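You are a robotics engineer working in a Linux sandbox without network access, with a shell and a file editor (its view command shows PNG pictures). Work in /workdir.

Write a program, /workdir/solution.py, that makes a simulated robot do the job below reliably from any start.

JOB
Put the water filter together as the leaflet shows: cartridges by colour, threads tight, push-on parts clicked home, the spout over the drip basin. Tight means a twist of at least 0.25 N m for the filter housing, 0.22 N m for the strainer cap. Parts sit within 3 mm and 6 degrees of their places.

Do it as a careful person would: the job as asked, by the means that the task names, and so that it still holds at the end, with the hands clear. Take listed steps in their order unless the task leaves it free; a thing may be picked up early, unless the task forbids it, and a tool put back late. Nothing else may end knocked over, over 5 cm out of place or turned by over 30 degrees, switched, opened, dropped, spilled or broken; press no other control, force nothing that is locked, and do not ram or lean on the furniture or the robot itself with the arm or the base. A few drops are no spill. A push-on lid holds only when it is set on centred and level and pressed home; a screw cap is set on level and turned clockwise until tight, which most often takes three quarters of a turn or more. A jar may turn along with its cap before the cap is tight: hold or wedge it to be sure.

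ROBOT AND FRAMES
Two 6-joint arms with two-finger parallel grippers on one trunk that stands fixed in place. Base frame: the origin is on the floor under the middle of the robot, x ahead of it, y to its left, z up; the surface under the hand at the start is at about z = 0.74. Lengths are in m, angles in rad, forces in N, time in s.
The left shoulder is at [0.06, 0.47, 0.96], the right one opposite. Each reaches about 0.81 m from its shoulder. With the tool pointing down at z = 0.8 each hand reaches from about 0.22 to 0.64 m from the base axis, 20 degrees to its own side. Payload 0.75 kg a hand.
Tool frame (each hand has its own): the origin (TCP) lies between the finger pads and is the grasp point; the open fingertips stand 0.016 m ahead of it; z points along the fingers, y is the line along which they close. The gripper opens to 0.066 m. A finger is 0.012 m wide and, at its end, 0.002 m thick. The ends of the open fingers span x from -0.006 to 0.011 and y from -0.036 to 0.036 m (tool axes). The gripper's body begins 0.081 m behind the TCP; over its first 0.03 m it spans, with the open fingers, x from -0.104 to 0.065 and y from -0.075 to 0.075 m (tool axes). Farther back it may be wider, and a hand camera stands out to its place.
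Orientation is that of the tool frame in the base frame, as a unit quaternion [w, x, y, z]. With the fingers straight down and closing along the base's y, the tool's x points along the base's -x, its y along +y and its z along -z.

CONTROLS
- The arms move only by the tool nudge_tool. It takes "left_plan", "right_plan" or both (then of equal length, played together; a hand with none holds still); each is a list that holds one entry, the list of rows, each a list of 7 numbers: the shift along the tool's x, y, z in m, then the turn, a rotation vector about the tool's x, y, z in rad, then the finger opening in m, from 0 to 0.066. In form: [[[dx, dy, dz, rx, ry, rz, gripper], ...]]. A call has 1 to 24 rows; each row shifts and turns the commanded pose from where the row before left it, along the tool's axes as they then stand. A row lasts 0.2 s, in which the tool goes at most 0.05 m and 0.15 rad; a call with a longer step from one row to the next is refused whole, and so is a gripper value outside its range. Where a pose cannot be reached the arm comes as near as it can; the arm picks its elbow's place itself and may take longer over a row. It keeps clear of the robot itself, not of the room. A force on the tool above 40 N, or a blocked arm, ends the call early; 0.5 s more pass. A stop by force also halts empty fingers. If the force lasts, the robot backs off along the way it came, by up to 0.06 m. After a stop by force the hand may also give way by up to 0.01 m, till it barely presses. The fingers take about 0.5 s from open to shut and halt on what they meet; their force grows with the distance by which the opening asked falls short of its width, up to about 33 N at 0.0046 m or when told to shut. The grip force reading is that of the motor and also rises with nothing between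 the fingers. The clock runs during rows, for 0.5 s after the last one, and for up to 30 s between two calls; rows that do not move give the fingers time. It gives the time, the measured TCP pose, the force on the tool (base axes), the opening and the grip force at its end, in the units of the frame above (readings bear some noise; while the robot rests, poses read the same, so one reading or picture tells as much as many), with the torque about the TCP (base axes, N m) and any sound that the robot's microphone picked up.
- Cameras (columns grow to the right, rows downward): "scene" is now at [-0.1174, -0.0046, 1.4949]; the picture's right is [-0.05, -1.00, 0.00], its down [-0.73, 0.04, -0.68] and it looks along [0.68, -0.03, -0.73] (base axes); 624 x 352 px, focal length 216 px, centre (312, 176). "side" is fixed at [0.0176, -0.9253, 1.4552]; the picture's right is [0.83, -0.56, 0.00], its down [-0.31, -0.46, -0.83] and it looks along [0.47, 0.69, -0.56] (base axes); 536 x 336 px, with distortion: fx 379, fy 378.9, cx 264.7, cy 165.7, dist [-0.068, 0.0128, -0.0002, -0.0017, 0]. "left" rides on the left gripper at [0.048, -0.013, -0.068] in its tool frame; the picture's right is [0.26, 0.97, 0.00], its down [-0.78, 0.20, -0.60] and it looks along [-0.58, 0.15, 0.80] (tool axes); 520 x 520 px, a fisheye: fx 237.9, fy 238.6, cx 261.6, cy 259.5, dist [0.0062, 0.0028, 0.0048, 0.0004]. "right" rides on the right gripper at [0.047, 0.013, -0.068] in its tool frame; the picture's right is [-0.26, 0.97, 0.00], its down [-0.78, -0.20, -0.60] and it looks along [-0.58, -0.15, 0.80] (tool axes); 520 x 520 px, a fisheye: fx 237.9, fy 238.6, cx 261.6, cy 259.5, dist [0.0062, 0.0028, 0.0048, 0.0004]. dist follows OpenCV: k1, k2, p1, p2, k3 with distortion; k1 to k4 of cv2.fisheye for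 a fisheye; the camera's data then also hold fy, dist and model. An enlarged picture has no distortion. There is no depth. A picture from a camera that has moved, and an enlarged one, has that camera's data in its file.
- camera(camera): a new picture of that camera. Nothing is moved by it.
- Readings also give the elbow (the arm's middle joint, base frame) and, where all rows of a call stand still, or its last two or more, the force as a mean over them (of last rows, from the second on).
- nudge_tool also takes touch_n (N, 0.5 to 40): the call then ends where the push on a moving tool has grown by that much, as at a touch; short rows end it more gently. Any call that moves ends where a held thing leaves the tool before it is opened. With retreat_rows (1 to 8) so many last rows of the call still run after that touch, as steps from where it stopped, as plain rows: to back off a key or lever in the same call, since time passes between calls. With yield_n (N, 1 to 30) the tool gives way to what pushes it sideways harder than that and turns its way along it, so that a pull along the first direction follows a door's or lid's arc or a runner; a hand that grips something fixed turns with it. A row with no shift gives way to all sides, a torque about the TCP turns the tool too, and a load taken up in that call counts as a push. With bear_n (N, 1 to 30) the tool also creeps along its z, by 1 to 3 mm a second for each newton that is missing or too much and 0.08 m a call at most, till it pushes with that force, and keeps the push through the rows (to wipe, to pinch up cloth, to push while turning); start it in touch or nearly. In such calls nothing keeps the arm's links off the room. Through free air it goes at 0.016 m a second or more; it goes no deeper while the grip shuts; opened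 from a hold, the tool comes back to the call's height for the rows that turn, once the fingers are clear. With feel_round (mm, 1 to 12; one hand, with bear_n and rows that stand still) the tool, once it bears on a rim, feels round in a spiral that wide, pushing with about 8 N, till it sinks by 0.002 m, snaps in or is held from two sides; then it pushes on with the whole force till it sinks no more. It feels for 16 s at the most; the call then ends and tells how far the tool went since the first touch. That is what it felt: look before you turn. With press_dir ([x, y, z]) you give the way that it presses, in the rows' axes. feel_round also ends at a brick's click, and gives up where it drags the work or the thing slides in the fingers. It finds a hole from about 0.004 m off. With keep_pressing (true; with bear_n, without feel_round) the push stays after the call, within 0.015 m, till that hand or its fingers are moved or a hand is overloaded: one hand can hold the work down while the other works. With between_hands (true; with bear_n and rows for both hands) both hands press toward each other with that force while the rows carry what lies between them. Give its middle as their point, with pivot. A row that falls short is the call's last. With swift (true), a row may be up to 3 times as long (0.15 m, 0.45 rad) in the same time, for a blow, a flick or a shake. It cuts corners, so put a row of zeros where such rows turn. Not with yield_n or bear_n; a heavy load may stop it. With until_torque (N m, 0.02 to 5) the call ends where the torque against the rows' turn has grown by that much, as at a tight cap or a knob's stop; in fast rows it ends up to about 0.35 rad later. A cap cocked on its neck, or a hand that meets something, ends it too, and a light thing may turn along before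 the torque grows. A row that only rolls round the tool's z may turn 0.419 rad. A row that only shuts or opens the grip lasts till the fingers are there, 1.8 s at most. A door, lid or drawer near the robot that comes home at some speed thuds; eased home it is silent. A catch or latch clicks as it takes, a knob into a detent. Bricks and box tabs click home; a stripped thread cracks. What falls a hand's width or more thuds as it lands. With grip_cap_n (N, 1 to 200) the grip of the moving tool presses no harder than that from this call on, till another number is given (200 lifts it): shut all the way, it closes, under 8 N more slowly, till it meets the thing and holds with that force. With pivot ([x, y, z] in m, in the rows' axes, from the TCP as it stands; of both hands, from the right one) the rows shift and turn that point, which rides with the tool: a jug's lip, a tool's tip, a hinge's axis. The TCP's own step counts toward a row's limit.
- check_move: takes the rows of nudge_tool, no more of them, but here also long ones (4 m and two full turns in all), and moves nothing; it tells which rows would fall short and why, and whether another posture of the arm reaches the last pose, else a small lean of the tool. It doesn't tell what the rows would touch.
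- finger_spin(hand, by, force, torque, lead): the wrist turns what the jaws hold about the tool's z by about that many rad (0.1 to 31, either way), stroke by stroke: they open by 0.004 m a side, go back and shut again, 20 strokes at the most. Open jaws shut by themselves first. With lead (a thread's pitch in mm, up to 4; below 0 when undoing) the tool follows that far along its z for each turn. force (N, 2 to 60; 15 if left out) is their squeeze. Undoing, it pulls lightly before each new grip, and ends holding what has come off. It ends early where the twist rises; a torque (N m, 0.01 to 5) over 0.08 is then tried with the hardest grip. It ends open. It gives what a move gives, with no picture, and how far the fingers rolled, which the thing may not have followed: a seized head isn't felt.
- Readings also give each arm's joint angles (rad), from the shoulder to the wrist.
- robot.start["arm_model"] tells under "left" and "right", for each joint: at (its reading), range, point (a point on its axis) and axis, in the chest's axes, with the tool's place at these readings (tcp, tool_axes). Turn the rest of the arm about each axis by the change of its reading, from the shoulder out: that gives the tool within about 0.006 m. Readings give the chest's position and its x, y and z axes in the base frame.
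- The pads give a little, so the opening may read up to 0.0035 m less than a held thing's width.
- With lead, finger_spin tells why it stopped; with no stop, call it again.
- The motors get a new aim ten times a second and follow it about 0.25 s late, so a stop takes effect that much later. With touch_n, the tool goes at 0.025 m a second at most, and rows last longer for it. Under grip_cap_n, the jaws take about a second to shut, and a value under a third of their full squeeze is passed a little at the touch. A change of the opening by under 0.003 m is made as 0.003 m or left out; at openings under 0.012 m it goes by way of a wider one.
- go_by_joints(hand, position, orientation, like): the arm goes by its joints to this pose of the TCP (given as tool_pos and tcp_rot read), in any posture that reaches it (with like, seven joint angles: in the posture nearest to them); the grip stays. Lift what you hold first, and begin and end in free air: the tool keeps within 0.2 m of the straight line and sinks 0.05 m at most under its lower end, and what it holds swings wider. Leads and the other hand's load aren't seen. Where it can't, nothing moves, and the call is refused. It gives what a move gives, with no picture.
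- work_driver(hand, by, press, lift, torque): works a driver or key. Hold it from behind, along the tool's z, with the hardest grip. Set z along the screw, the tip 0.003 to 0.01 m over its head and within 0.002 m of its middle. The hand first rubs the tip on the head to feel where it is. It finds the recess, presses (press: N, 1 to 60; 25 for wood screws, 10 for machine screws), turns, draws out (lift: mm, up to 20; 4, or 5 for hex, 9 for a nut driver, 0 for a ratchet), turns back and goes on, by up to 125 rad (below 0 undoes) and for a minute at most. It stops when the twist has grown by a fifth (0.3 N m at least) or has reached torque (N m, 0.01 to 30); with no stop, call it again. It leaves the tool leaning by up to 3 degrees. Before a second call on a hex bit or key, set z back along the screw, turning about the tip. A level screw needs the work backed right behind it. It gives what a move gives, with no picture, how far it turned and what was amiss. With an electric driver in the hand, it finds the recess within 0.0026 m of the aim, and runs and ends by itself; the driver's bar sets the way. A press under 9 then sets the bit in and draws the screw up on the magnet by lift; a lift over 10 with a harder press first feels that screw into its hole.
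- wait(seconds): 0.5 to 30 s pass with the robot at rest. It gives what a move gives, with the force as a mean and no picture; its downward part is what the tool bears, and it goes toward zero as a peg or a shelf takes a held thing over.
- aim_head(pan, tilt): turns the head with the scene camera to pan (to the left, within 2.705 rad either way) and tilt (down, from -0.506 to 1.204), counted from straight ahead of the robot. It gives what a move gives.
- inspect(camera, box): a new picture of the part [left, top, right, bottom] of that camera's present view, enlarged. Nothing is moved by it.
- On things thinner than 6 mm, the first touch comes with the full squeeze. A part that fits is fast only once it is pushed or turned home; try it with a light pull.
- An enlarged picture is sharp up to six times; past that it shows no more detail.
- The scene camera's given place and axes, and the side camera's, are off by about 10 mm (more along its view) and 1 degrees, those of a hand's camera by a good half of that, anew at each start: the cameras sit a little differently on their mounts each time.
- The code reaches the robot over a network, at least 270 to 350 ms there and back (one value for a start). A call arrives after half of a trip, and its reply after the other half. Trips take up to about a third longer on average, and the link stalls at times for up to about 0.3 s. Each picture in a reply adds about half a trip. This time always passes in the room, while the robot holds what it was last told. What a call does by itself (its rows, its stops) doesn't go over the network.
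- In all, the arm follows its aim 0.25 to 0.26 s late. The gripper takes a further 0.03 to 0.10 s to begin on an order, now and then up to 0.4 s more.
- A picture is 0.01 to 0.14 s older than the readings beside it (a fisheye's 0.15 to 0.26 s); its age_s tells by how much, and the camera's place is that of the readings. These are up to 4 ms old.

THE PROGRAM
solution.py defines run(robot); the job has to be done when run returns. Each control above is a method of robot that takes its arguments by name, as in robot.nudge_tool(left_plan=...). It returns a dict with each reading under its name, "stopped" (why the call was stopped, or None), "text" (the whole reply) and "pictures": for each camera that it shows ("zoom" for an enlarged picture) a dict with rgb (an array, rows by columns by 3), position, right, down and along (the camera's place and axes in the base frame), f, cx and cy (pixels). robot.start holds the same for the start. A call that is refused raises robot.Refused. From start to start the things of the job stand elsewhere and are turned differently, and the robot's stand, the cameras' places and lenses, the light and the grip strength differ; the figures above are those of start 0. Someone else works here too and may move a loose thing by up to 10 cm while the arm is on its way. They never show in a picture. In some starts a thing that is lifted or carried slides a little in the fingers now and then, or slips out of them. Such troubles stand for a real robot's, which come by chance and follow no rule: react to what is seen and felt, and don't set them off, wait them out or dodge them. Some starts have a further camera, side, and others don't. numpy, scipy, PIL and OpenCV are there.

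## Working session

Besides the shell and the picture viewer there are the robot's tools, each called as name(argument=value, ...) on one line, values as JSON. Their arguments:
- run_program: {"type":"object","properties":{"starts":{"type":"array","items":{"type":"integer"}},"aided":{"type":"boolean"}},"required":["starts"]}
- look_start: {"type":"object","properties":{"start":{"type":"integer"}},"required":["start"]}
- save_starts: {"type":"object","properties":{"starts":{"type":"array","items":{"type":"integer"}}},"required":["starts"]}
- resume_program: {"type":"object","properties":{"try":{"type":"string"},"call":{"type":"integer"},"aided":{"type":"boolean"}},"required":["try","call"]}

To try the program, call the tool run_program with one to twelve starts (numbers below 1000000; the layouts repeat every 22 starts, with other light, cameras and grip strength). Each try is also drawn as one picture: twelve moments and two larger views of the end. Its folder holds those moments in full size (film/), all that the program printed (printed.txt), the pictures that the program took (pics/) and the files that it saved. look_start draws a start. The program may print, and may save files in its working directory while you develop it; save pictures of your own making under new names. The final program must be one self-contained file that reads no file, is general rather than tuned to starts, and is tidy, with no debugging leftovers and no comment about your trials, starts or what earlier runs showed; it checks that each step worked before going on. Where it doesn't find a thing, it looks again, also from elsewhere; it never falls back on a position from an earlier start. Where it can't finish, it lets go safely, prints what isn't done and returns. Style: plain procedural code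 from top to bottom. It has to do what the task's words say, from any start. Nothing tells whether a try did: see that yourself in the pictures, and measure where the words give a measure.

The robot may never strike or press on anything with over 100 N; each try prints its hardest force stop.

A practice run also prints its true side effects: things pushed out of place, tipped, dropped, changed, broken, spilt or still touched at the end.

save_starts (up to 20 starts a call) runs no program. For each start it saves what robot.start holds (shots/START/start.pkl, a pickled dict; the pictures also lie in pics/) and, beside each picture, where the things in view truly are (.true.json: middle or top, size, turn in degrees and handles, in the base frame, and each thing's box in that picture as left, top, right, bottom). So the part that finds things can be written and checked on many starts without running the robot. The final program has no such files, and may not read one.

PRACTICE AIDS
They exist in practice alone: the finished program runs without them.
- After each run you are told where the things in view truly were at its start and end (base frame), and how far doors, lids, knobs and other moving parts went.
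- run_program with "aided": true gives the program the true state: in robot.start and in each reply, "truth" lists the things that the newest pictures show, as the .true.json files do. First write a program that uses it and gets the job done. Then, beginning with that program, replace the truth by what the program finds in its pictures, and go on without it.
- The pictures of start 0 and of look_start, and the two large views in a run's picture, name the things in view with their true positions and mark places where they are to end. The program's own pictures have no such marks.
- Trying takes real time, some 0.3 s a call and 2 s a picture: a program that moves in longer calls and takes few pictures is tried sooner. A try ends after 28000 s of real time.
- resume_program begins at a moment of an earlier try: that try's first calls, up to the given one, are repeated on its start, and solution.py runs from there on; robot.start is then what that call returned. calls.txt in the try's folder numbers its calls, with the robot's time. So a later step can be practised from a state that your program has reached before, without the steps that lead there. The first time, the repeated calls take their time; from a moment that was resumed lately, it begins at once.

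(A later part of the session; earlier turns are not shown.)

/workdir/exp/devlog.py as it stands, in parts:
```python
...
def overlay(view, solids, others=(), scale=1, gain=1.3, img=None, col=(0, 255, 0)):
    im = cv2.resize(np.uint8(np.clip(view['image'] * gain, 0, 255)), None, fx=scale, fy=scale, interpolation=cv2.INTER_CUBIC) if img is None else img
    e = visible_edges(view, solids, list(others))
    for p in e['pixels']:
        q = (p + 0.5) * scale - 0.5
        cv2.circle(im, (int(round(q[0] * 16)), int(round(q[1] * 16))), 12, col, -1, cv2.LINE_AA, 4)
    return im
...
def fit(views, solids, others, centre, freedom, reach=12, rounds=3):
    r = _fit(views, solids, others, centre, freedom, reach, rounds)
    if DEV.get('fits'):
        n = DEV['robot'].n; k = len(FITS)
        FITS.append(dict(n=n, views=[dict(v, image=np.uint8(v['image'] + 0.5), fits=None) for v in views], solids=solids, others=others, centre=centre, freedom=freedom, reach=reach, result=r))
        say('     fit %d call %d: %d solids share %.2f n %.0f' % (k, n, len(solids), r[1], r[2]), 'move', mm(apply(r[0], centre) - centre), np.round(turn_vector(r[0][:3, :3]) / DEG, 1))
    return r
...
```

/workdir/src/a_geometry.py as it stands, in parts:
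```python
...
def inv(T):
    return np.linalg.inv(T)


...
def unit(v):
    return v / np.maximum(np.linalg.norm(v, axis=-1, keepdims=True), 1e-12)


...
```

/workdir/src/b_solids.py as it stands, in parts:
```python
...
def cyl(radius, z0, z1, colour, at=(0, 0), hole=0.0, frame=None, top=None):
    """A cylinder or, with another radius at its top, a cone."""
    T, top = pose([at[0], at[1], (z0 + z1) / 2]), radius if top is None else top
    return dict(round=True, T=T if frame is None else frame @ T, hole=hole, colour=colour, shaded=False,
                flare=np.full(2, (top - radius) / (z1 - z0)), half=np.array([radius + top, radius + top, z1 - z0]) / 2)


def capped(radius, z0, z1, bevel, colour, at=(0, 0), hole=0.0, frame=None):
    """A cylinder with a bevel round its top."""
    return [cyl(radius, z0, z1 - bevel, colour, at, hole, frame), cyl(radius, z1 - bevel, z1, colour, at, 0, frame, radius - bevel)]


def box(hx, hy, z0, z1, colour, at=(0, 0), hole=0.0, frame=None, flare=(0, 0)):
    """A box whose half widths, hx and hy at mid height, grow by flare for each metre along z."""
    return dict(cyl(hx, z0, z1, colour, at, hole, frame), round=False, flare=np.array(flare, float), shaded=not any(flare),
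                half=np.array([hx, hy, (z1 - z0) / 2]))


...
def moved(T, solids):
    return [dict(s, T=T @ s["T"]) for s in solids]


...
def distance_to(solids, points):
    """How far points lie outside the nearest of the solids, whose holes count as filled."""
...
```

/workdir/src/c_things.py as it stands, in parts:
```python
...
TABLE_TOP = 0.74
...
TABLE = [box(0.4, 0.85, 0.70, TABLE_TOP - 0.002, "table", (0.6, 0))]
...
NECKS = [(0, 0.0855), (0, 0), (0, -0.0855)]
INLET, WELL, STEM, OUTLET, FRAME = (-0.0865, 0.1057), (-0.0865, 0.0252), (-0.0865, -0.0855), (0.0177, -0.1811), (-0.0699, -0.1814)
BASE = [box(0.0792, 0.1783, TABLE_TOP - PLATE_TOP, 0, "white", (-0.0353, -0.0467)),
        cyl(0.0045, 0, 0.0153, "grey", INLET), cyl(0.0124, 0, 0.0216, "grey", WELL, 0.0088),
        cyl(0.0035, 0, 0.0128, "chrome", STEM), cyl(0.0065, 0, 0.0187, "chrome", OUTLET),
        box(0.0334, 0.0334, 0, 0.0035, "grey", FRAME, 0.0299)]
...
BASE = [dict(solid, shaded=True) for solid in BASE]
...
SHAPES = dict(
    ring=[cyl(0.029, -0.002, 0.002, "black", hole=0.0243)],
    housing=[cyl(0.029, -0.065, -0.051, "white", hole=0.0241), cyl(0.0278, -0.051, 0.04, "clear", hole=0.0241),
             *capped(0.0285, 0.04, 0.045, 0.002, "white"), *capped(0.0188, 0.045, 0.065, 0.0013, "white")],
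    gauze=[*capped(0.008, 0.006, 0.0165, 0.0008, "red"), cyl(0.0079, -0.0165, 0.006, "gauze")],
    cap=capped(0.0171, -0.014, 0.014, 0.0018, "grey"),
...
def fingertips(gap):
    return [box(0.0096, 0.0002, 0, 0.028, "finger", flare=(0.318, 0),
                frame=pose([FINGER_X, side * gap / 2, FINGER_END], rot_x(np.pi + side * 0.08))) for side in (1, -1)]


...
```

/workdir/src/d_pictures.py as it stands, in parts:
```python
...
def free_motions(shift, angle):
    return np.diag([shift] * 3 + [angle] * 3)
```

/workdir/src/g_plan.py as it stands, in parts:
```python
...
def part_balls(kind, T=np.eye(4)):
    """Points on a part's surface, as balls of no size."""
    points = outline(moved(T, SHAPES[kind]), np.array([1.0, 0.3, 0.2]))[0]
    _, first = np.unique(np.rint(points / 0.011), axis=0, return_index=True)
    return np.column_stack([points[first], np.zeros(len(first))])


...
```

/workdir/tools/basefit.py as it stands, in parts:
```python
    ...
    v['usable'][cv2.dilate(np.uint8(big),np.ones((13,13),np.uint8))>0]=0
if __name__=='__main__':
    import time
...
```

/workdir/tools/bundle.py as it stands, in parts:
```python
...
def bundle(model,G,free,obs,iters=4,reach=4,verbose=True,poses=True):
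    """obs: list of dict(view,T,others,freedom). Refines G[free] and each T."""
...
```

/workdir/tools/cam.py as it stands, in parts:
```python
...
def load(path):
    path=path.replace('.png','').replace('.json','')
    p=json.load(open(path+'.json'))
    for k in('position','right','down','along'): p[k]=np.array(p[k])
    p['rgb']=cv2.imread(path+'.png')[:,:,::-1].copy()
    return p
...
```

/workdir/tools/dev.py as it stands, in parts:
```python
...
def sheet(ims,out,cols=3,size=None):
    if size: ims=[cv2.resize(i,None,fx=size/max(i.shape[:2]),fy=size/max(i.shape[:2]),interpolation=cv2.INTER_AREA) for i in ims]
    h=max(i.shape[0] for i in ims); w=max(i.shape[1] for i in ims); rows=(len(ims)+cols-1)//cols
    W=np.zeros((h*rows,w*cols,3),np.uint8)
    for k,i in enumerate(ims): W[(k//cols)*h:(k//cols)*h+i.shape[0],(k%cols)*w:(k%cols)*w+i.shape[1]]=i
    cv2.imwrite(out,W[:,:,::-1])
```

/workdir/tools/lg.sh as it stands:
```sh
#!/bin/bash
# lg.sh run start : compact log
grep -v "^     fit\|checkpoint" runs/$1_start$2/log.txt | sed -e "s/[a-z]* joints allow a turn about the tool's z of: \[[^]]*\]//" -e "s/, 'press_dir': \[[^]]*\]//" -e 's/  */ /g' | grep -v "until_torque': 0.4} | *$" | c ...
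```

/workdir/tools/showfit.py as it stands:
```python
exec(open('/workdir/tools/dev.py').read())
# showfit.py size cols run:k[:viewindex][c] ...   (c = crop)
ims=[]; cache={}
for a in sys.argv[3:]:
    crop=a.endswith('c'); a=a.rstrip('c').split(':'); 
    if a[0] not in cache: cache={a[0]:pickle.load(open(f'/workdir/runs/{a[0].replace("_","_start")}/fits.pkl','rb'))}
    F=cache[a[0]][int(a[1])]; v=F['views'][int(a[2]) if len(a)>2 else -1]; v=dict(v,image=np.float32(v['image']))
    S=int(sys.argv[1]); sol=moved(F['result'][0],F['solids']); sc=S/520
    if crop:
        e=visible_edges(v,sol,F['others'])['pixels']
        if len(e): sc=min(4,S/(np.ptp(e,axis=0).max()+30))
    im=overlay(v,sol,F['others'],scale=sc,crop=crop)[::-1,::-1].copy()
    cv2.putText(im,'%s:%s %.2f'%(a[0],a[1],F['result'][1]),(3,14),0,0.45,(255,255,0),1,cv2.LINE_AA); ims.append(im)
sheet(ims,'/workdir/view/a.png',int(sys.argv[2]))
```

```bash
cd /workdir; tools/lg.sh 014 3 200 | tail -n +5 | sed 's/^ est.*true/   true/' | grep -v "^ turn\|^   true\|^ gripped\|^ stroke\|^ hover\|seen off\|lifted \[" ; grep -c stroke runs/014_start3/log.txt; grep "stroke" runs/014_start3/log.txt | head -1; grep -h "heard\|snap" runs/014_start*/log.txt | head; python3 - <<'E'
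import pickle,numpy as np
for s in (0,2,3):
  C=pickle.load(open(f'runs/014_start{s}/calls.pkl','rb')); k=0
  for i,c in enumerate(C):
    if c['kw'].get('grip_cap_n')==2 and k<1:
        k+=1
        for d in C[i-3:i+1]:
            h='left' if 'left_plan' in d['kw'] else 'right'; r=d['reply']
            ring=[t['centre'] for t in r.get('truth') or [] if t['name']=='seal ring']
            print(s,d['n'],r['clock'],r[h+'_tool_pos'],r[h+'_finger_gap'],r[h+'_grasp_force'],r[h+'_ft_force'],sorted(ring,key=lambda p:-p[1])[:1])
E
```

```text
basin right width 0.058 lean 8 via None
 lifted est [ 34.7 -376.8 17.1] [ 0.1 -0.3] true [ 32.3 -382.2 14. ] tilt 0 yaw -98 diff [2.3 5.5 3.1]
 down [66] at [ -65.9 -179.7 16.5] [-0.7 -0.4] gap 56.7 F [1.7 0.1 9.4] M [-0.1 0.18 0.02]
 down est [ -65.9 -179.7 16.5] [-0.7 -0.4] true [ -66.1 -183. 15. ] tilt 1 yaw 179 diff [0.2 3.2 1.5]
 [67] nudge_tool {'bear_n': 8, 'feel_round': 2} | / the right tool went since the first touch: [-0.0032, -0.0029, -0.0028]
 felt [67] at [ -69.1 -182.6 13.5] [-1.9 -0.8] gap 56.7 F [-0.13 0.15 9.86] M [-0.33 0.32 0.06]
 felt est [ -69.1 -182.6 13.5] [-1.9 -0.8] true [ -69.2 -185.9 13. ] tilt 5 yaw 179 diff [0. 3.4 0.5]
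 end est [ -69.4 -181.8 15. ] [-4.1 -0.5] true [ -69.2 -185.9 13. ] tilt 5 yaw 179 diff [-0.3 4.1 2. ]
no plan
ring right width 0.058 lean 0 via [ 0.27 -0.03 0.742]
 lifted est [-147.5 -302.9 27.2] [0.3 0. ] true [-149.7 -305.9 -15. ] tilt 0 yaw -69 diff [ 2.2 3. 42.2]
 down [84] at [-292.5 -65.7 -29.4] [-0.2 -0.2] gap 0.0 F [-1.5 -3. 13.5] M [-0.35 0.16 -0.18]
 set down est [-292.5 -65.7 -29.4] [-0.2 -0.2] true [-149.7 -305.9 -15. ] tilt 0 yaw -69 diff [-145.8 238.4 -14.4]
ring left width 0.058 lean 15 via None
not found
sediment left width 0.036 lean 23 via None
 lifted est [-10.3 244.4 48.3] [-0. -0.6] true [ -3.8 236.3 48. ] tilt 0 yaw 156 diff [-6.7 8.1 0.3]
 down [112] at [-0.1 85.2 60.2] [-0.5 -0.3] gap 33.6 F [-5.5 5.6 5.6] M [ 0.1 0.14 -0.11]
 down est [-0.1 85.2 60.2] [-0.5 -0.3] true [ 3.2 78.2 59. ] tilt 1 yaw 139 diff [-3.4 6.9 1.2]
 [113] nudge_tool {'bear_n': 28} | 
 pressed [113] at [ 6.9 79.9 59.4] [-2.5 1.2] gap 33.2 F [-9.39 7.26 23.26] M [0.51 0.52 0. ]
 pressed est [ 6.9 79.9 59.4] [-2.5 1.2] true [ 6.2 76.1 61. ] tilt 6 yaw 138 diff [ 0.6 3.7 -1.6]
 end est [-0.8 85.8 60.6] [-1. 0.3] true [ 3.2 79.2 59. ] tilt 0 yaw 138 diff [-4.1 6.6 1.6]
housing left width 0.038 lean 45 via None
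 lifted est [-227.3 202.8 33.9] [-13.9 -55.6] true [-220.3 199.1 33. ] tilt 90 yaw -147 diff [-7.1 3.6 0.9]
 down [146] at [ 1. 86.5 79.2] [-1.1 0.4] gap 36.5 F [-7.3 8.3 14. ] M [ 0.14 0.42 -0.19]
 down est [ 1. 86.5 79.2] [-1.1 0.4] true [ 3.2 79.2 78. ] tilt 0 yaw 119 diff [-2.3 7.3 1.2]
 [147] nudge_tool {'bear_n': 8, 'feel_round': 2} | / the left tool went since the first touch: [-0.0005, 0.0005, -0.0006]
 felt [147] at [ 1.7 85.3 78.9] [-2.6 2.1] gap 36.5 F [-1.2 -0.77 9.38] M [0.19 0.25 0.01]
 felt est [ 1.7 85.3 78.9] [-2.6 2.1] true [ 3.2 79.2 78. ] tilt 0 yaw 119 diff [-1.6 6.1 0.9]
 end est [-1.2 87.7 79.5] [-1.1 0.7] true [ 3.2 79.2 78. ] tilt 0 yaw 116 diff [-4.6 8.5 1.5]
 screwed est [-0.7 85.4 75.1] [-0.5 0.1] true [ 3.2 79.2 73. ] tilt 0 yaw -85 diff [-4. 6.1 2.1]
8
   stroke 70 deg lean 15 az -0
   [96] nudge_tool {'bear_n': 28, 'press_dir': [0.9492951528016746, -0.018965280210704205, 0.3138136883785894]} | right hand out of reach, approached as far as the arm can: row 11 (row 11: joint 2 at its end (1 is at the shoulder); short by 0.0 m and 0.0 rad) / right joints allow a turn about the tool's z of: [0.873, -0.698] / heard: snap
0 53 116.3 [0.3619, -0.2617, 0.7713] 0.066 0.0 [0.5, -0.6, 2.3] [[0.36, -0.266, 0.759]]
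0 54 117.8 [0.3617, -0.2623, 0.771] 0.0423 1.4 [-0.2, -0.1, 3.1] [[0.36, -0.266, 0.759]]
0 55 120.0 [0.3603, -0.263, 0.8116] 0.042 0.1 [-0.5, -1.7, -5.2] [[0.36, -0.266, 0.759]]
0 56 123.7 [0.362, -0.2615, 0.8135] 0.0 5.4 [2.7, 0.7, -2.8] [[0.36, -0.266, 0.759]]
2 50 110.9 [0.4636, -0.3537, 0.7725] 0.0659 0.0 [-6.2, -1.7, 2.8] [[0.466, -0.36, 0.759]]
2 51 112.3 [0.4639, -0.3535, 0.7724] 0.0421 1.5 [-4.7, -0.7, 1.5] [[0.466, -0.36, 0.759]]
2 52 114.5 [0.4654, -0.3548, 0.8125] 0.0421 0.0 [0.1, -0.6, -4.5] [[0.47, -0.36, 0.759]]
2 53 118.2 [0.4661, -0.3541, 0.8146] 0.0 6.5 [1.4, 1.7, -4.2] [[0.47, -0.36, 0.759]]
3 78 174.0 [0.4144, -0.2673, 0.7707] 0.0659 0.1 [-0.3, 0.3, 2.3] [[0.411, -0.27, 0.759]]
3 79 175.5 [0.4145, -0.2668, 0.7704] 0.042 0.1 [1.0, 1.7, 2.8] [[0.412, -0.27, 0.759]]
3 80 177.7 [0.4136, -0.2671, 0.8091] 0.042 0.0 [-0.6, 0.2, -3.9] [[0.411, -0.272, 0.759]]
3 81 181.3 [0.4147, -0.2676, 0.8107] 0.0 6.6 [-1.0, -0.1, -3.6] [[0.411, -0.272, 0.759]]
```

```bash
cd /workdir; ls view | head -50; ls runs/003_start0/pics | head -20; python3 -c "
import json;d=json.load(open('shots/0/pics/000_side.true.json'));print(str(d)[:1500])"
```

```text
a.png
b.png
baseobs.pkl
000_left.json
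000_left.png
000_right.json
000_right.png
000_scene.json
000_scene.png
000_side.json
000_side.png
003_scene.json
003_scene.png
004_zoom.json
004_zoom.png
005_zoom.json
005_zoom.png
006_zoom.json
006_zoom.png
007_zoom.json
007_zoom.png
008_zoom.json
008_zoom.png
{'time_s': 0.0, 'things': [{'name': 'seal ring', 'centre': [0.36, -0.266, 0.759], 'size': [0.058, 0.058, 0.004], 'yaw': -89.0, 'tilt': 0, 'foot_top_z': [0.757, 0.761], 'box': [223, 224, 246, 240]}, {'name': 'sediment cartridge', 'centre': [0.466, 0.286, 0.784], 'size': [0.036, 0.036, 0.088], 'yaw': -164.0, 'tilt': 0, 'foot_top_z': [0.74, 0.828], 'box': [178, 117, 191, 142]}, {'name': 'seal ring', 'centre': [0.362, -0.344, 0.759], 'size': [0.058, 0.058, 0.004], 'yaw': -89.0, 'tilt': 0, 'foot_top_z': [0.757, 0.761], 'box': [239, 240, 262, 258]}, {'name': 'carbon cartridge', 'centre': [0.547, 0.435, 0.784], 'size': [0.036, 0.036, 0.088], 'yaw': -25.0, 'tilt': 0, 'foot_top_z': [0.74, 0.828], 'box': [183, 99, 194, 123]}, {'name': 'seal ring', 'centre': [0.363, -0.422, 0.759], 'size': [0.058, 0.058, 0.004], 'yaw': -89.0, 'tilt': 0, 'foot_top_z': [0.757, 0.761], 'box': [257, 259, 281, 279]}, {'name': 'membrane cartridge', 'centre': [0.427, 0.216, 0.784], 'size': [0.036, 0.036, 0.088], 'yaw': 93.0, 'tilt': 0, 'foot_top_z': [0.74, 0.828], 'box': [176, 128, 190, 154]}, {'name': 'gauze strainer', 'centre': [0.359, -0.028, 0.756], 'size': [0.016, 0.016, 0.033], 'yaw': 110.0, 'tilt': 0, 'foot_top_z': [0.74, 0.773], 'box': [192, 181, 199, 192]}, {'name': 'drip basin', 'centre': [0.522, -0.328, 0.75], 'size': [0.058, 0.058, 0.02], 'yaw': 51.0, 'tilt': 0, 'foot_top_z': [0.74, 0.76], 'box': [286, 213, 309, 234]}, {'name': 'drip grid', 'centre': [0.55, -0.577, 0.75], 'size': [0.05, 0.05, 0.021
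```

```bash
cd /workdir; python3 -c "
import json,glob
for f in sorted(glob.glob('runs/003_start0/pics/*zoom.json')):
    d=json.load(open(f)); print(f[-13:],round(d['f']),round(d['cx']),round(d['cy']))
"; python3 - <<'E'
import json,glob
seen=set()
for f in glob.glob('/workdir/shots/*/pics/*.true.json'):
    for t in json.load(open(f))['things']:
        key=(t['name'],tuple(sorted(t)))
        if key not in seen: seen.add(key); print({k:v for k,v in t.items() if k not in('box','foot_top_z','centre','yaw','tilt')})
E
```

```text
004_zoom.json 1056 283 430
005_zoom.json 2112 468 841
006_zoom.json 2112 38 841
007_zoom.json 2112 468 528
008_zoom.json 2112 38 528
009_zoom.json 1382 274 134
010_zoom.json 1382 -235 262
011_zoom.json 1797 -358 -107
012_zoom.json 894 590 108
{'name': 'seal ring', 'size': [0.058, 0.058, 0.004]}
{'name': 'sediment cartridge', 'size': [0.036, 0.036, 0.088]}
{'name': 'carbon cartridge', 'size': [0.036, 0.036, 0.088]}
{'name': 'membrane cartridge', 'size': [0.036, 0.036, 0.088]}
{'name': 'gauze strainer', 'size': [0.016, 0.016, 0.033]}
{'name': 'drip basin', 'size': [0.058, 0.058, 0.02]}
{'name': 'drip grid', 'size': [0.05, 0.05, 0.021]}
{'name': 'filter housing', 'size': [0.058, 0.058, 0.13]}
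{'name': 'strainer cap', 'size': [0.035, 0.035, 0.028]}
{'name': 'inlet elbow', 'size': [0.032, 0.022, 0.036]}
{'name': 'tap knob', 'size': [0.032, 0.032, 0.022]}
{'name': 'swan-neck spout', 'size': [0.025, 0.104, 0.162]}
{'name': 'gauze strainer', 'size': [0.016, 0.016, 0.033]}
{'name': 'inlet elbow', 'size': [0.032, 0.022, 0.036]}
{'name': 'sediment cartridge', 'size': [0.036, 0.036, 0.088]}
{'name': 'seal ring', 'size': [0.058, 0.058, 0.004]}
{'name': 'carbon cartridge', 'size': [0.036, 0.036, 0.088]}
{'name': 'drip grid', 'size': [0.05, 0.05, 0.021]}
{'name': 'tap knob', 'size': [0.032, 0.032, 0.022]}
{'name': 'swan-neck spout', 'size': [0.025, 0.104, 0.162]}
{'name': 'filter housing', 'size': [0.058, 0.058, 0.13]}
{'name': 'membrane cartridge', 'size': [0.036, 0.036, 0.088]}
{'name': 'drip basin', 'size': [0.058, 0.058, 0.02]}
{'name': 'strainer cap', 'size': [0.035, 0.035, 0.028]}
```

View /workdir/runs/003_start0/pics/004_zoom.png

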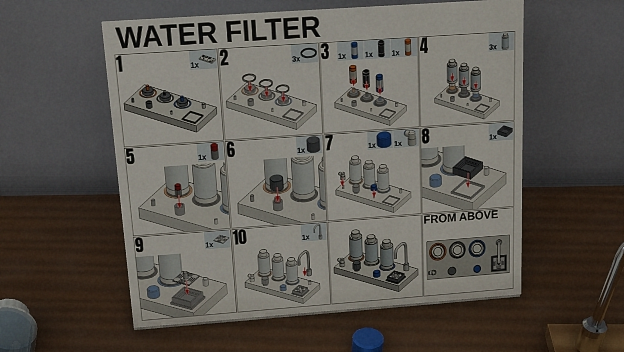

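```bash
cd /workdir
cat tools/refine.py tools/refine1.py tools/bundle.py; grep -n "fit\|^[a-z]* \(left\|right\)" runs/014_start1/log.txt | cut -c1-110
```

```text
exec(open('/workdir/tools/bundle.py').read())
def obs_of(specs,ref):
    out=[]
    for a in specs:
        run,k,vi=a.split(':'); F=pickle.load(open(f'/workdir/runs/{run.replace("_","_start")}/fits.pkl','rb'))[int(k)]
        v=F['views'][int(vi)]; v=dict(v,image=np.float32(v['image']))
        if v['f'][0]>620:
            k=600/v['f'][0]; im=cv2.resize(v['image'],None,fx=k,fy=k,interpolation=cv2.INTER_AREA); k=im.shape[0]/v['image'].shape[0]
            u=np.zeros(im.shape[:2],np.uint8); u[2:-2,2:-2]=1
            v=dict(v,image=cv2.GaussianBlur(im,(0,0),0.5),f=v['f']*k,c=(v['c']+0.5)*k-0.5,usable=u)
        T=F['result'][0]@F['solids'][0]['T']@pose([0,0,-ref])
        others=[dict(s,shaded=False) for s in F['others']]; others[0]=box(0.4,0.85,0.6,0.72,'table',(0.6,0))
        out.append(dict(view=v,T=T,others=others,freedom=free_motions(0.003,0.04)))
    return out
def go(model,G,free,specs,ref,ims):
    obs=obs_of(specs,ref)
    for o in obs: o['T']=fit([o['view']],moved(o['T'],model(G)),o['others'],o['T'][:3,3],o['freedom'],12)[0]@o['T']
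    bundle(model,G,free,obs,iters=6,reach=6,verbose=False); print(model.__name__,{k:round(float(x),4) for k,x in G.items()},[round(o['share'],2) for o in obs])
    for o in obs[:2]: ims.append(overlay(o['view'],moved(o['T'],model(G)),o['others'],scale=2,crop=True)[::-1,::-1])
exec(open('/workdir/tools/refine.py').read())
ims=[]
def knob(g): return [cyl(g['r'],-0.011,0.011-g['b'],'blue'),cyl(g['r'],0.011-g['b'],0.011,'blue',top=g['r']-g['b'])]
go(knob,dict(r=0.0157,b=0.003),['r','b'],['012_1:21:0','012_1:25:1','012_1:22:1','012_1:28:0','012_8:6:0','012_8:7:1','012_8:10:1','012_8:13:0'],0,ims)
def cap(g): return capped(g['r'],-0.014,0.014,g['b'],'grey')
go(cap,dict(r=0.0172,b=0.0015),['r','b'],['012_1:12:0','012_1:16:1','012_1:13:1','012_1:19:0'],0,ims)
def cart(g): return [cyl(g['r'],-0.044,g['z0'],'orange'),cyl(g['rm'],g['z0'],g['z1'],'white')]+capped(g['r'],g['z1'],0.044,g['b'],'orange')
go(cart,dict(r=0.018,rm=0.0173,z0=-0.023,z1=0.029,b=0.002),['r','rm','z0','z1','b'],['012_1:1:0','012_1:5:1','012_1:2:1','012_1:8:0','012_1:3:1'],-0.0335,ims)
def gauze(g): return capped(0.008,g['z'],0.0165,g['b'],'red')+[cyl(g['r'],-0.0165,g['z'],'gauze')]
go(gauze,dict(z=0.006,b=0.001,r=0.0075),['z','b','r'],['012_1:10:0'],0.01125,ims)
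def housing(g): return [cyl(g['rc'],-0.065,g['c'],'white',hole=0.0241),cyl(g['rb'],g['c'],g['d0'],'clear',hole=0.0241),cyl(g['rd'],g['d0'],g['d1'],'white')]+capped(g['rk'],g['d1'],0.065,g['b'],'white')
go(housing,dict(rc=0.029,c=-0.0504,rb=0.0275,d0=0.0396,d1=0.0443,rd=0.0285,rk=0.019,b=0.0015),['c','rb','d0','d1','rd','rk','b'],['012_2:10:1','012_2:13:1','012_2:9:0','012_2:15:0'],-0.0577,ims)
def grid(g): return [box(0.025,0.025,-0.0105,g['t'],'chrome')]+capped(g['r'],g['t'],0.0105,g['b'],'chrome')
go(grid,dict(t=-0.008,r=0.006,b=0.0012),['t','r','b'],['012_3:10:0','012_3:11:1','012_3:14:1'],-0.00925,ims)
sheet(ims,'view/a.png',4,390)
exec(open('/workdir/tools/dev.py').read())
def bundle(model,G,free,obs,iters=4,reach=4,verbose=True,poses=True):
    """obs: list of dict(view,T,others,freedom). Refines G[free] and each T."""
    for it in range(iters):
        H=np.zeros((len(free),)*2); b=np.zeros(len(free)); rms=[]
        for o in obs:
            v=o['view']; F=o.get('freedom',free_motions(0.01,0.05)); c=o['T'][:3,3]
            mk=lambda g: moved(o['T'],model(g,o) if model.__code__.co_argcount==2 else model(g))
            if len(F):
                M,o['share'],o['n'],_=fit([v],mk(G),o['others'],c,F,reach=4,rounds=1); o['T']=M@o['T']
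            e=visible_edges(v,mk(G),o['others'])
            if len(e['id'])<5: continue
            wh,sc=edge_profiles(v,e,reach)
            k=np.argmax(sc*np.exp(-0.5*(wh/(reach/(1.5+it*0.5)))**2),1); i=np.arange(len(k)); r=wh[i,k]; w=e['weight']*sc[i,k]/(1+(r/(2.0/(1+it)))**2)*o.get('w',1)
            eye=v['T'][:3,3]
            d=lambda P: np.sum((project(v,P)-e['pixels'])*e['normal'],1)
            Jg=np.stack([d(outline(mk({**G,n:G[n]+1e-5}),eye)[0][e['id']])/1e-5 for n in free],1)
            if len(F):
                Jp=np.stack([d(apply(twist(0.01*f,c),e['points']))/0.01 for f in F],1)
                A=np.linalg.inv(Jp.T@(Jp*w[:,None])+np.eye(len(F))); C=Jg.T@(Jp*w[:,None])
                H-=C@A@C.T; b-=C@A@(Jp.T@(w*r))
            H+=Jg.T@(Jg*w[:,None]); b+=Jg.T@(w*r); rms.append(np.sqrt(w@r**2/w.sum()))
        dg=np.linalg.solve(H+np.eye(len(free))*1e5,b)
        for n,x in zip(free,dg): G[n]+=x
        if verbose: print('rms',np.mean(rms),'max step mm',np.abs(dg).max()*1e3)
    if verbose: print({n:round(float(G[n]),5) for n in free})
    return G
6:gauze left width 0.016 lean 15 via None
7:     fit 0 call 47: 3 solids share 0.53 n 50 move [ 1.7 -0.6  0.8] [-0.  0. -0.]
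8:     fit 1 call 48: 3 solids share 0.44 n 91 move [-0.2 -0.  -0.1] [ 0.2  0.2 -0. ]
11:     fit 2 call 56: 3 solids share 0.56 n 206 move [0.3 0.5 1.3] [ 0.1 -0.1 -0. ]
12:     fit 3 call 56: 3 solids share 0.61 n 202 move [-0.1  0.6  1.4] [-1.1 -2.8 -0.4]
13:     fit 4 call 56: 15 solids share 0.71 n 939 move [-0.8  0.8 -0. ] [ 0.  -0.6  0. ]
16:     fit 5 call 62: 3 solids share 0.49 n 207 move [-0.3  0.1  0.5] [ 0. -0. -0.]
17:     fit 6 call 62: 3 solids share 0.50 n 211 move [-1.   0.2  1.5] [ 6.3  5.2 -0. ]
18:     fit 7 call 62: 15 solids share 0.66 n 810 move [-0.6  1.   0.4] [ 0.  -0.5 -0. ]
25:     fit 8 call 69: 3 solids share 0.73 n 38 move [-1.  -1.1 -1.2] [-0.  0.  0.]
26:     fit 9 call 70: 3 solids share 0.53 n 68 move [ 0.5 -0.8 -0.8] [-0.1  0.1 -0. ]
29:cap right width 0.035 lean 23 via None
30:     fit 10 call 75: 2 solids share 0.62 n 67 move [-4.  -3.   1.9] [-0. -0. -0.]
31:     fit 11 call 76: 2 solids share 0.63 n 120 move [-0.3 -2.1  1.8] [ 0.1 -0.  -0. ]
34:     fit 12 call 86: 2 solids share 0.58 n 208 move [ 1.1  1.1 -0.4] [ 0.  0. -0.]
35:     fit 13 call 86: 2 solids share 0.58 n 208 move [ 1.2  1.1 -0.5] [ 0.1  0.2 -0.1]
36:     fit 14 call 86: 15 solids share 0.70 n 900 move [-1.3 -0.5  1. ] [ 0.2 -0.5  0.1]
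39:     fit 15 call 91: 2 solids share 0.61 n 179 move [-0.  -0.1  0. ] [ 0.  0. -0.]
40:     fit 16 call 91: 2 solids share 0.60 n 182 move [-0.  -0.1 -0. ] [ 0.3 -0.  -0.1]
41:     fit 17 call 91: 15 solids share 0.70 n 861 move [-1.  -0.6  0.9] [ 0.2 -0.5  0. ]
51:     fit 18 call 100: 2 solids share 0.31 n 70 move [-1.4 -3.   0.4] [0. 0. 0.]
52:     fit 19 call 101: 2 solids share 0.34 n 120 move [-0.7 -0.2 -1.9] [0.1 0.1 0.2]
143:     fit 20 call 168: 2 solids share 0.46 n 53 move [-3.1 -5.7  0.2] [-0.1  0.  -0.1]
144:     fit 21 call 169: 2 solids share 0.43 n 94 move [-0.3  0.2  0.2] [-0.3  0.2 -0.2]
147:knob right width 0.032 lean 8 via None
148:     fit 22 call 171: 2 solids share 0.78 n 43 move [ 0.6 -1.7  3.1] [ 0.1  0.  -0. ]
149:     fit 23 call 172: 2 solids share 0.75 n 82 move [-0.3  0.1  0.9] [ 0.   0.1 -0. ]
152:     fit 24 call 179: 2 solids share 0.62 n 185 move [ 0.4  0.3 -0.8] [ 0. -0. -0.]
153:     fit 25 call 179: 2 solids share 0.63 n 184 move [ 0.4  0.2 -0.8] [ 0.6  0.1 -0. ]
154:     fit 26 call 179: 15 solids share 0.77 n 1030 move [-0.  -0.1  1. ] [ 0. -0.  0.]
157:     fit 27 call 185: 2 solids share 0.61 n 192 move [ 0.1 -0.   0.1] [ 0.  0. -0.]
158:     fit 28 call 185: 2 solids share 0.61 n 189 move [ 0.2 -0.   0. ] [ 0.7  0.4 -0.1]
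159:     fit 29 call 185: 15 solids share 0.75 n 937 move [ 0.2 -0.1  0.7] [ 0.1 -0.1  0.1]
172:     fit 30 call 195: 2 solids share 0.61 n 40 move [-2.2 -4.5  0.5] [-0.  -0.  -0.1]
173:     fit 31 call 196: 2 solids share 0.44 n 64 move [0.7 1.1 1.1] [-0.   0.1  0.1]
```

```bash
cd /workdir; python3 tools/showfit.py 520 3 014_1:27:1 014_1:29:1 014_1:29:0 014_1:15:1 014_1:11:0c 014_1:23:0c
```

```text
(no output)
```

View /workdir/view/a.png

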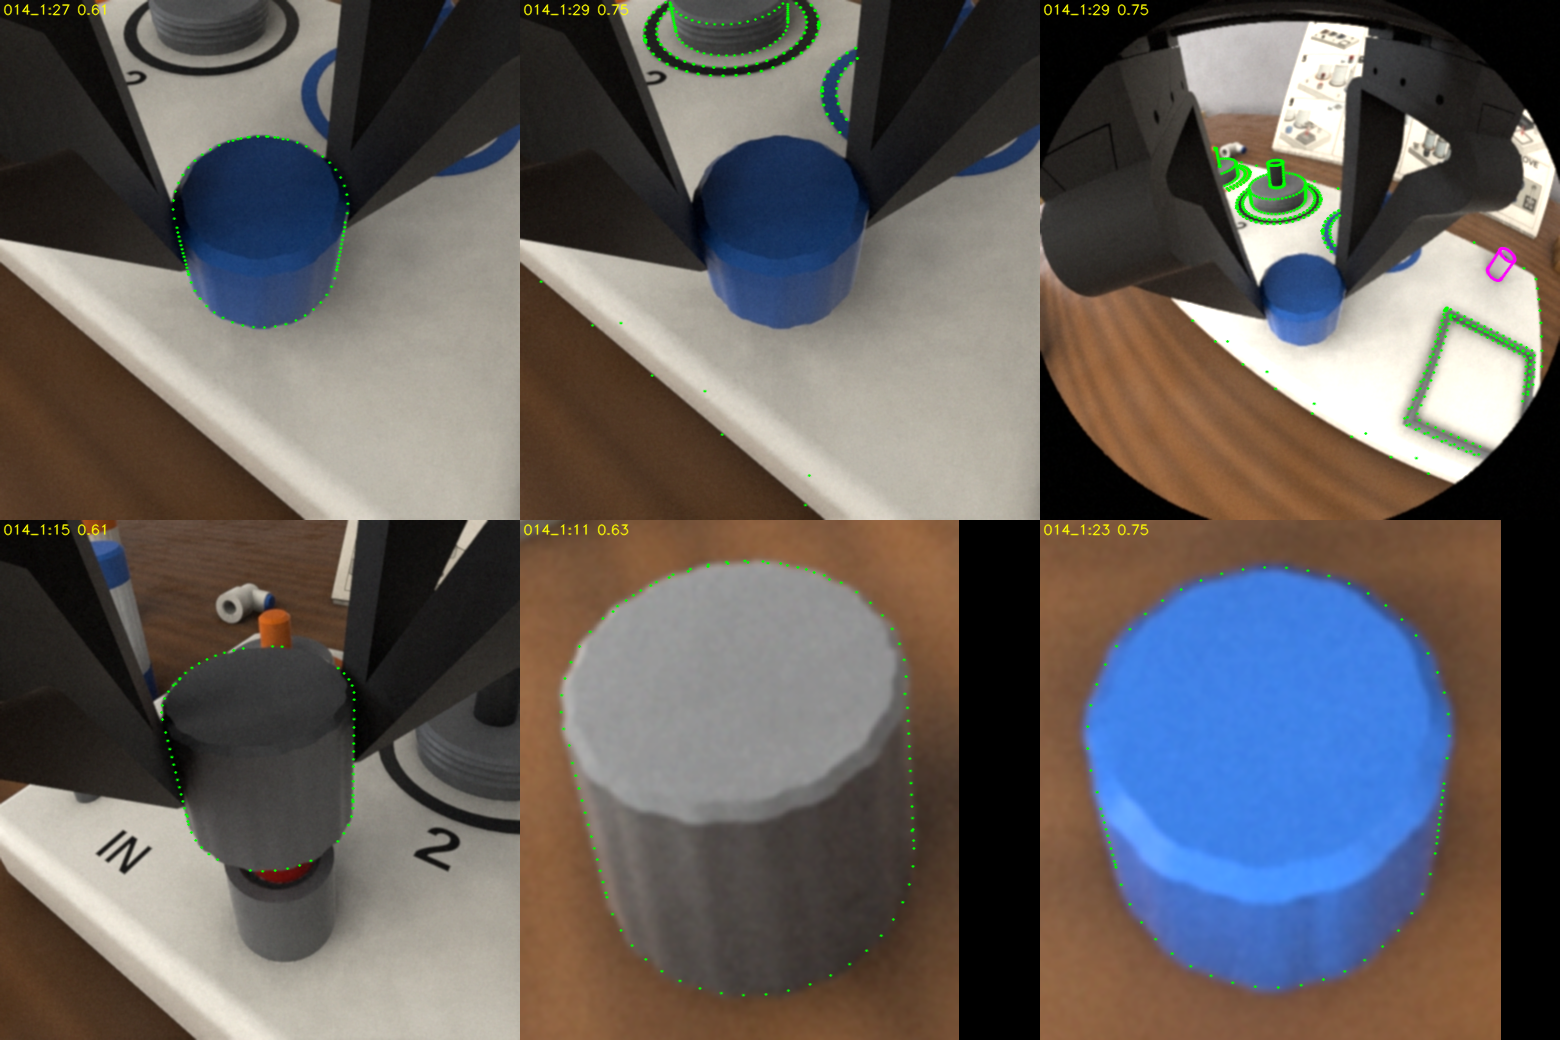

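```bash
cd /workdir; cat > tools/seatcheck.py <<'E'
exec(open('/workdir/tools/dev.py').read())
# for every pair of pictures of a part on the base or table: where the part is seen relative to the base / table
SEATS=dict(knob=(STEM,.012),cap=(WELL,None),gauze=(WELL,.0165),sediment=(NECKS[0],.059),carbon=(NECKS[1],.059),membrane=(NECKS[2],.059),basin=(FRAME,.01),ring=(None,.002),housing=(None,None),elbow=(INLET,None),grid=(FRAME,None))
def kind_of(F):
    s=F['solids']
    for k,m in SHAPES.items():
        if m[0]['colour']==s[0]['colour'] and abs(m[0]['half'][0]-s[0]['half'][0])<.0008 and len(s)<15 and (k=='gauze')==(s[0]['half'][0]<.009) and (k=='ring')==(s[0]['half'][2]<.0021 and s[0]['round']): return k
def frame_of(F):
    k=kind_of(F); return F['result'][0]@F['solids'][0]['T']@inv(SHAPES[k][0]['T'])
def V(v): return dict(v,image=np.float32(v['image']))
if __name__=='__main__':
  for run in sys.argv[2:]:
    run='/workdir/runs/'+run.replace('_','_start'); FS=pickle.load(open(run+'/fits.pkl','rb')); base=pickle.load(open(sorted(glob.glob(run+'/ck_*'))[0],'rb'))[1]['base']
    for i,F in enumerate(FS):
        k=kind_of(F)
        if k not in sys.argv[1].split(',') or len(F['views'])>1 or F['views'][0]['fisheye'] is None or F['freedom'][2,2]!=0.002: continue
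        T=frame_of(F); views=[V(F['views'][0])]
        if i+1<len(FS) and FS[i+1]['n']==F['n']+1 and kind_of(FS[i+1])==k: views.append(V(FS[i+1]['views'][0])); T=frame_of(FS[i+1])
        oth=[s for s in F['others']]; onbase=distance_to(moved(base,BASE[:1]),T[None,:3,3]*[1,1,0]+[0,0,.76])[0]<0
        for _ in range(2):
            M,sh,n,_=fit(views,moved(T,SHAPES[k]),oth,T[:3,3],np.diag([.005,.005,.005,.01,.01,.05]),16); T=M@T
        eye=views[0]['T'][:3,3]; ray=T[:3,3]-eye
        if onbase:
            M,bs,bn,_=fit(views,moved(base,BASE),TABLE+oth[-4:]+moved(T,SHAPES[k]),T[:3,3],free_motions(.003,.01),16)
            p=(inv(M@base)@T)[:3,3]; at=SEATS[k][0] or min(NECKS,key=lambda c:np.hypot(*(p[:2]-c)))
            off=p-[*at,SEATS[k][1] or 0]; r=(M@base)[:3,:3].T@unit(ray)
            print(run[-11:],i,k,'seat off',np.round(off*1e3,1),'ray',np.round(r,2),'%.0f'%(np.linalg.norm(ray)*1e3),'share %.2f base %.2f'%(sh,bs))
        else:
            low=part_balls(k,T)[:,2].min()-TABLE_TOP
            print(run[-11:],i,k,'table low %.1f'%(low*1e3),'scale %.1f%%'%(-low/ray[2]*100),'share %.2f'%sh)
E
python3 tools/seatcheck.py knob,cap,gauze,sediment,carbon,membrane,basin,housing,ring 012_1 012_2 012_3 012_8 014_1 014_2 014_3 014_8 | sort -k3,4
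```

```text
Traceback (most recent call last):
  File "/workdir/tools/seatcheck.py", line 21, in <module>
    M,sh,n,_=fit(views,moved(T,SHAPES[k]),oth,T[:3,3],np.diag([.005,.005,.005,.01,.01,.05]),16); T=M@T
             ~~~^^^^^^^^^^^^^^^^^^^^^^^^^^^^^^^^^^^^^^^^^^^^^^^^^^^^^^^^^^^^^^^^^^^^^^^^^^^^^^^
  File "built", line 443, in fit
  File "built", line 384, in visible_edges
  File "built", line 370, in shade
  File "built", line 170, in cast
KeyError: 'shaded'
```

```bash
cd /workdir; sed -i "s/oth=\[s for s in F\['others'\]\]/oth=[{'shaded':False,'flare':np.zeros(2),**s} for s in F['others']]/" tools/seatcheck.py; python3 tools/seatcheck.py knob,cap,gauze,sediment,carbon,membrane,basin,housing,ring 012_1 012_2 012_3 012_8 014_1 014_2 014_3 014_8 2>&1 | sort -k3,4 | sed 's/_start/_/;s/  */ /g'
```

```text
/012_3 7 basin seat off [-0.7 1. -0.3] ray [ 0.46 -0.12 -0.88] 144 share 0.64 base 0.57
/014_3 8 basin seat off [-0.2 -0.3 2.5] ray [ 0.47 -0.09 -0.88] 146 share 0.64 base 0.52
/012_3 0 basin table low -3.6 scale -2.6% share 0.79
/014_3 0 basin table low 2.7 scale 2.0% share 0.82
/012_1 18 cap seat off [-2. -1.9 32.3] ray [ 0.53 0.47 -0.71] 135 share 0.69 base 0.75
/014_1 18 cap seat off [-1.9 -1.5 32.2] ray [ 0.55 0.4 -0.73] 136 share 0.64 base 0.72
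/014_1 20 cap seat off [-1.8 0.5 33.8] ray [ 0.78 -0.31 -0.54] 133 share 0.45 base 0.69
/012_1 11 cap table low -1.7 scale -1.5% share 0.57
/014_1 10 cap table low 4.2 scale 4.1% share 0.67
/012_2 7 carbon seat off [ 0.3 0.4 -0. ] ray [ 0.6 -0.58 -0.56] 123 share 0.57 base 0.75
/014_2 17 carbon seat off [ 0.6 -0.6 -4.2] ray [ 0.75 -0.66 -0.09] 118 share 0.41 base 0.69
/012_2 0 carbon table low -6.5 scale -8.8% share 0.64
/014_2 9 carbon table low -0.3 scale -0.4% share 0.63
/014_1 8 gauze seat off [ 0.9 -1.6 -1.5] ray [ 0.41 -0.32 -0.85] 158 share 0.65 base 0.73
/012_1 9 gauze table low -5.4 scale -4.3% share 0.46
/014_1 0 gauze table low 0.7 scale 0.5% share 0.47
/012_2 15 housing seat off [ 6.5 -1.4 81.4] ray [ 0.16 -0.51 -0.85] 173 share 0.74 base 0.86
/014_2 29 housing seat off [ 1. -1.9 78.4] ray [ 0.16 -0.64 -0.75] 169 share 0.62 base 0.83
/014_2 30 housing seat off [ 1.3 -1. 74.9] ray [ 0.3 -0.75 -0.59] 157 share 0.61 base 0.78
/014_3 34 housing seat off [-1.5 2. 79.7] ray [ 0.41 -0.65 -0.64] 161 share 0.64 base 0.74
/014_3 35 housing seat off [-0.4 0.9 75.1] ray [ 0.17 -0.36 -0.92] 182 share 0.82 base 0.80
/012_2 9 housing table low -5.5 scale -5.7% share 0.78
/014_2 19 housing table low 0.2 scale 0.2% share 0.79
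/014_3 24 housing table low 1.5 scale 1.3% share 0.75
/012_1 27 knob seat off [-1. -1. 3.7] ray [ 0.41 0.3 -0.86] 131 share 0.40 base 0.70
/012_8 12 knob seat off [-1.6 -1.5 3.1] ray [ 0.45 0.43 -0.79] 139 share 0.46 base 0.71
/014_1 30 knob seat off [-1. -1.5 4.2] ray [ 0.44 0.39 -0.81] 108 share 0.47 base 0.54
/014_8 19 knob seat off [-1.5 -1.9 2.8] ray [ 0.47 0.45 -0.76] 118 share 0.73 base 0.74
/012_1 20 knob table low -1.6 scale -1.2% share 0.56
/012_8 5 knob table low -2.6 scale -2.1% share 0.54
/014_1 22 knob table low 4.3 scale 3.4% share 0.78
/014_8 11 knob table low 3.3 scale 2.8% share 0.77
/014_8 9 membrane seat off [-0.1 -0.3 -0.2] ray [ 0.62 -0.57 -0.54] 133 share 0.74 base 0.66
/014_8 1 membrane table low -1.9 scale -2.6% share 0.73
/014_2 8 ring seat off [ 9.8 8.1 29.3] ray [ 0.72 0.44 -0.54] 127 share 0.18 base 0.80
/014_2 0 ring table low 18.0 scale 17.6% share 0.92
/014_3 10 ring table low 18.7 scale 13.2% share 0.92
/014_3 12 ring table low 2.8 scale 1.9% share 0.02
/014_3 13 ring table low 1.8 scale 1.6% share 0.02
/012_1 7 sediment seat off [-0. 0.8 0.3] ray [ 0.64 -0.44 -0.63] 140 share 0.52 base 0.76
/014_3 22 sediment seat off [-0.5 0.7 0.2] ray [ 0.63 -0.35 -0.69] 121 share 0.48 base 0.76
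/012_1 0 sediment table low -3.3 scale -2.9% share 0.70
/014_3 14 sediment table low 0.0 scale 0.0% share 0.73
```

```bash
cd /workdir; cat > tools/refine3.py <<'E'
__name__='lib'
exec(open('/workdir/tools/bundle.py').read()); exec(open('/workdir/tools/seatcheck.py').read().split('\n',1)[1])
obs=[]
for run in '014_1 014_2 014_3 014_8 014_0'.split():
    FS=pickle.load(open('/workdir/runs/'+run.replace('_','_start')+'/fits.pkl','rb')); last=-9
    for F in FS:
        if len(F['solids'])==15 and F['result'][1]>.6 and F['n']>last+12:
            last=F['n']
            T=F['result'][0]@F['solids'][0]['T']@inv(BASE[0]['T'])
            for v in F['views']: obs.append(dict(view=V(v),T=T,others=F['others'],freedom=free_motions(.002,.01),w=1 if v['fisheye'] is not None else .5))
print(len(obs))
def model(g):
    B=[box(g['hx'],g['hy'],-.034,g['pz'],'white',(g['px'],g['py'])),cyl(g['ir'],0,g['ih'],'grey',(g['ix'],g['iy'])),cyl(g['wr'],0,g['wh'],'grey',(g['wx'],g['wy']),.0088),
       cyl(.0035,0,.0128,'chrome',STEM),cyl(.0065,0,.0187,'chrome',OUTLET),box(g['fo'],g['fo'],0,g['fh'],'grey',(g['fx'],g['fy']),g['fi'])]
    for neck,c in zip(NECKS,('orange','black','blue')):
        B+=[cyl(g['ro'],0,.0002,c,neck,g['ri']),cyl(g['nr'],0,g['nh'],'grey',neck),*capped(g['pr'],g['nh'],g['ph'],g['pb'],c,neck)]
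    return [dict(s,shaded=True) for s in B]
G=dict(hx=.0792,hy=.1783,px=-.0353,py=-.0467,pz=0,ir=.0045,ih=.0153,ix=INLET[0],iy=INLET[1],wr=.0124,wh=.0216,wx=WELL[0],wy=WELL[1],fo=.0334,fi=.0299,fh=.0035,fx=FRAME[0],fy=FRAME[1],ro=.0359,ri=.0309,nr=.0232,nh=.0148,pr=.0058,ph=.034,pb=.001)
bundle(model,G,[k for k in G if k not in('pz',)],obs,iters=4,reach=5,verbose=False); print({k:round(float(x),4) for k,x in G.items()},np.mean([o['share'] for o in obs]))
sheet([overlay(o['view'],moved(o['T'],model(G)),o['others'],scale=1)[::-1,::-1] for o in obs[1::2][:6]],'view/a.png',3)
E
python3 tools/refine3.py
```

```text
16
{'hx': 0.0781, 'hy': 0.1772, 'px': -0.0356, 'py': -0.0465, 'pz': 0.0, 'ir': 0.0046, 'ih': 0.0157, 'ix': -0.0866, 'iy': 0.1055, 'wr': 0.0125, 'wh': 0.0217, 'wx': -0.0866, 'wy': 0.0252, 'fo': 0.0333, 'fi': 0.03, 'fh': 0.004, 'fx': -0.0698, 'fy': -0.1812, 'ro': 0.036, 'ri': 0.0307, 'nr': 0.0233, 'nh': 0.0139, 'pr': 0.0059, 'ph': 0.0346, 'pb': 0.0009} 0.7629673654247526
```

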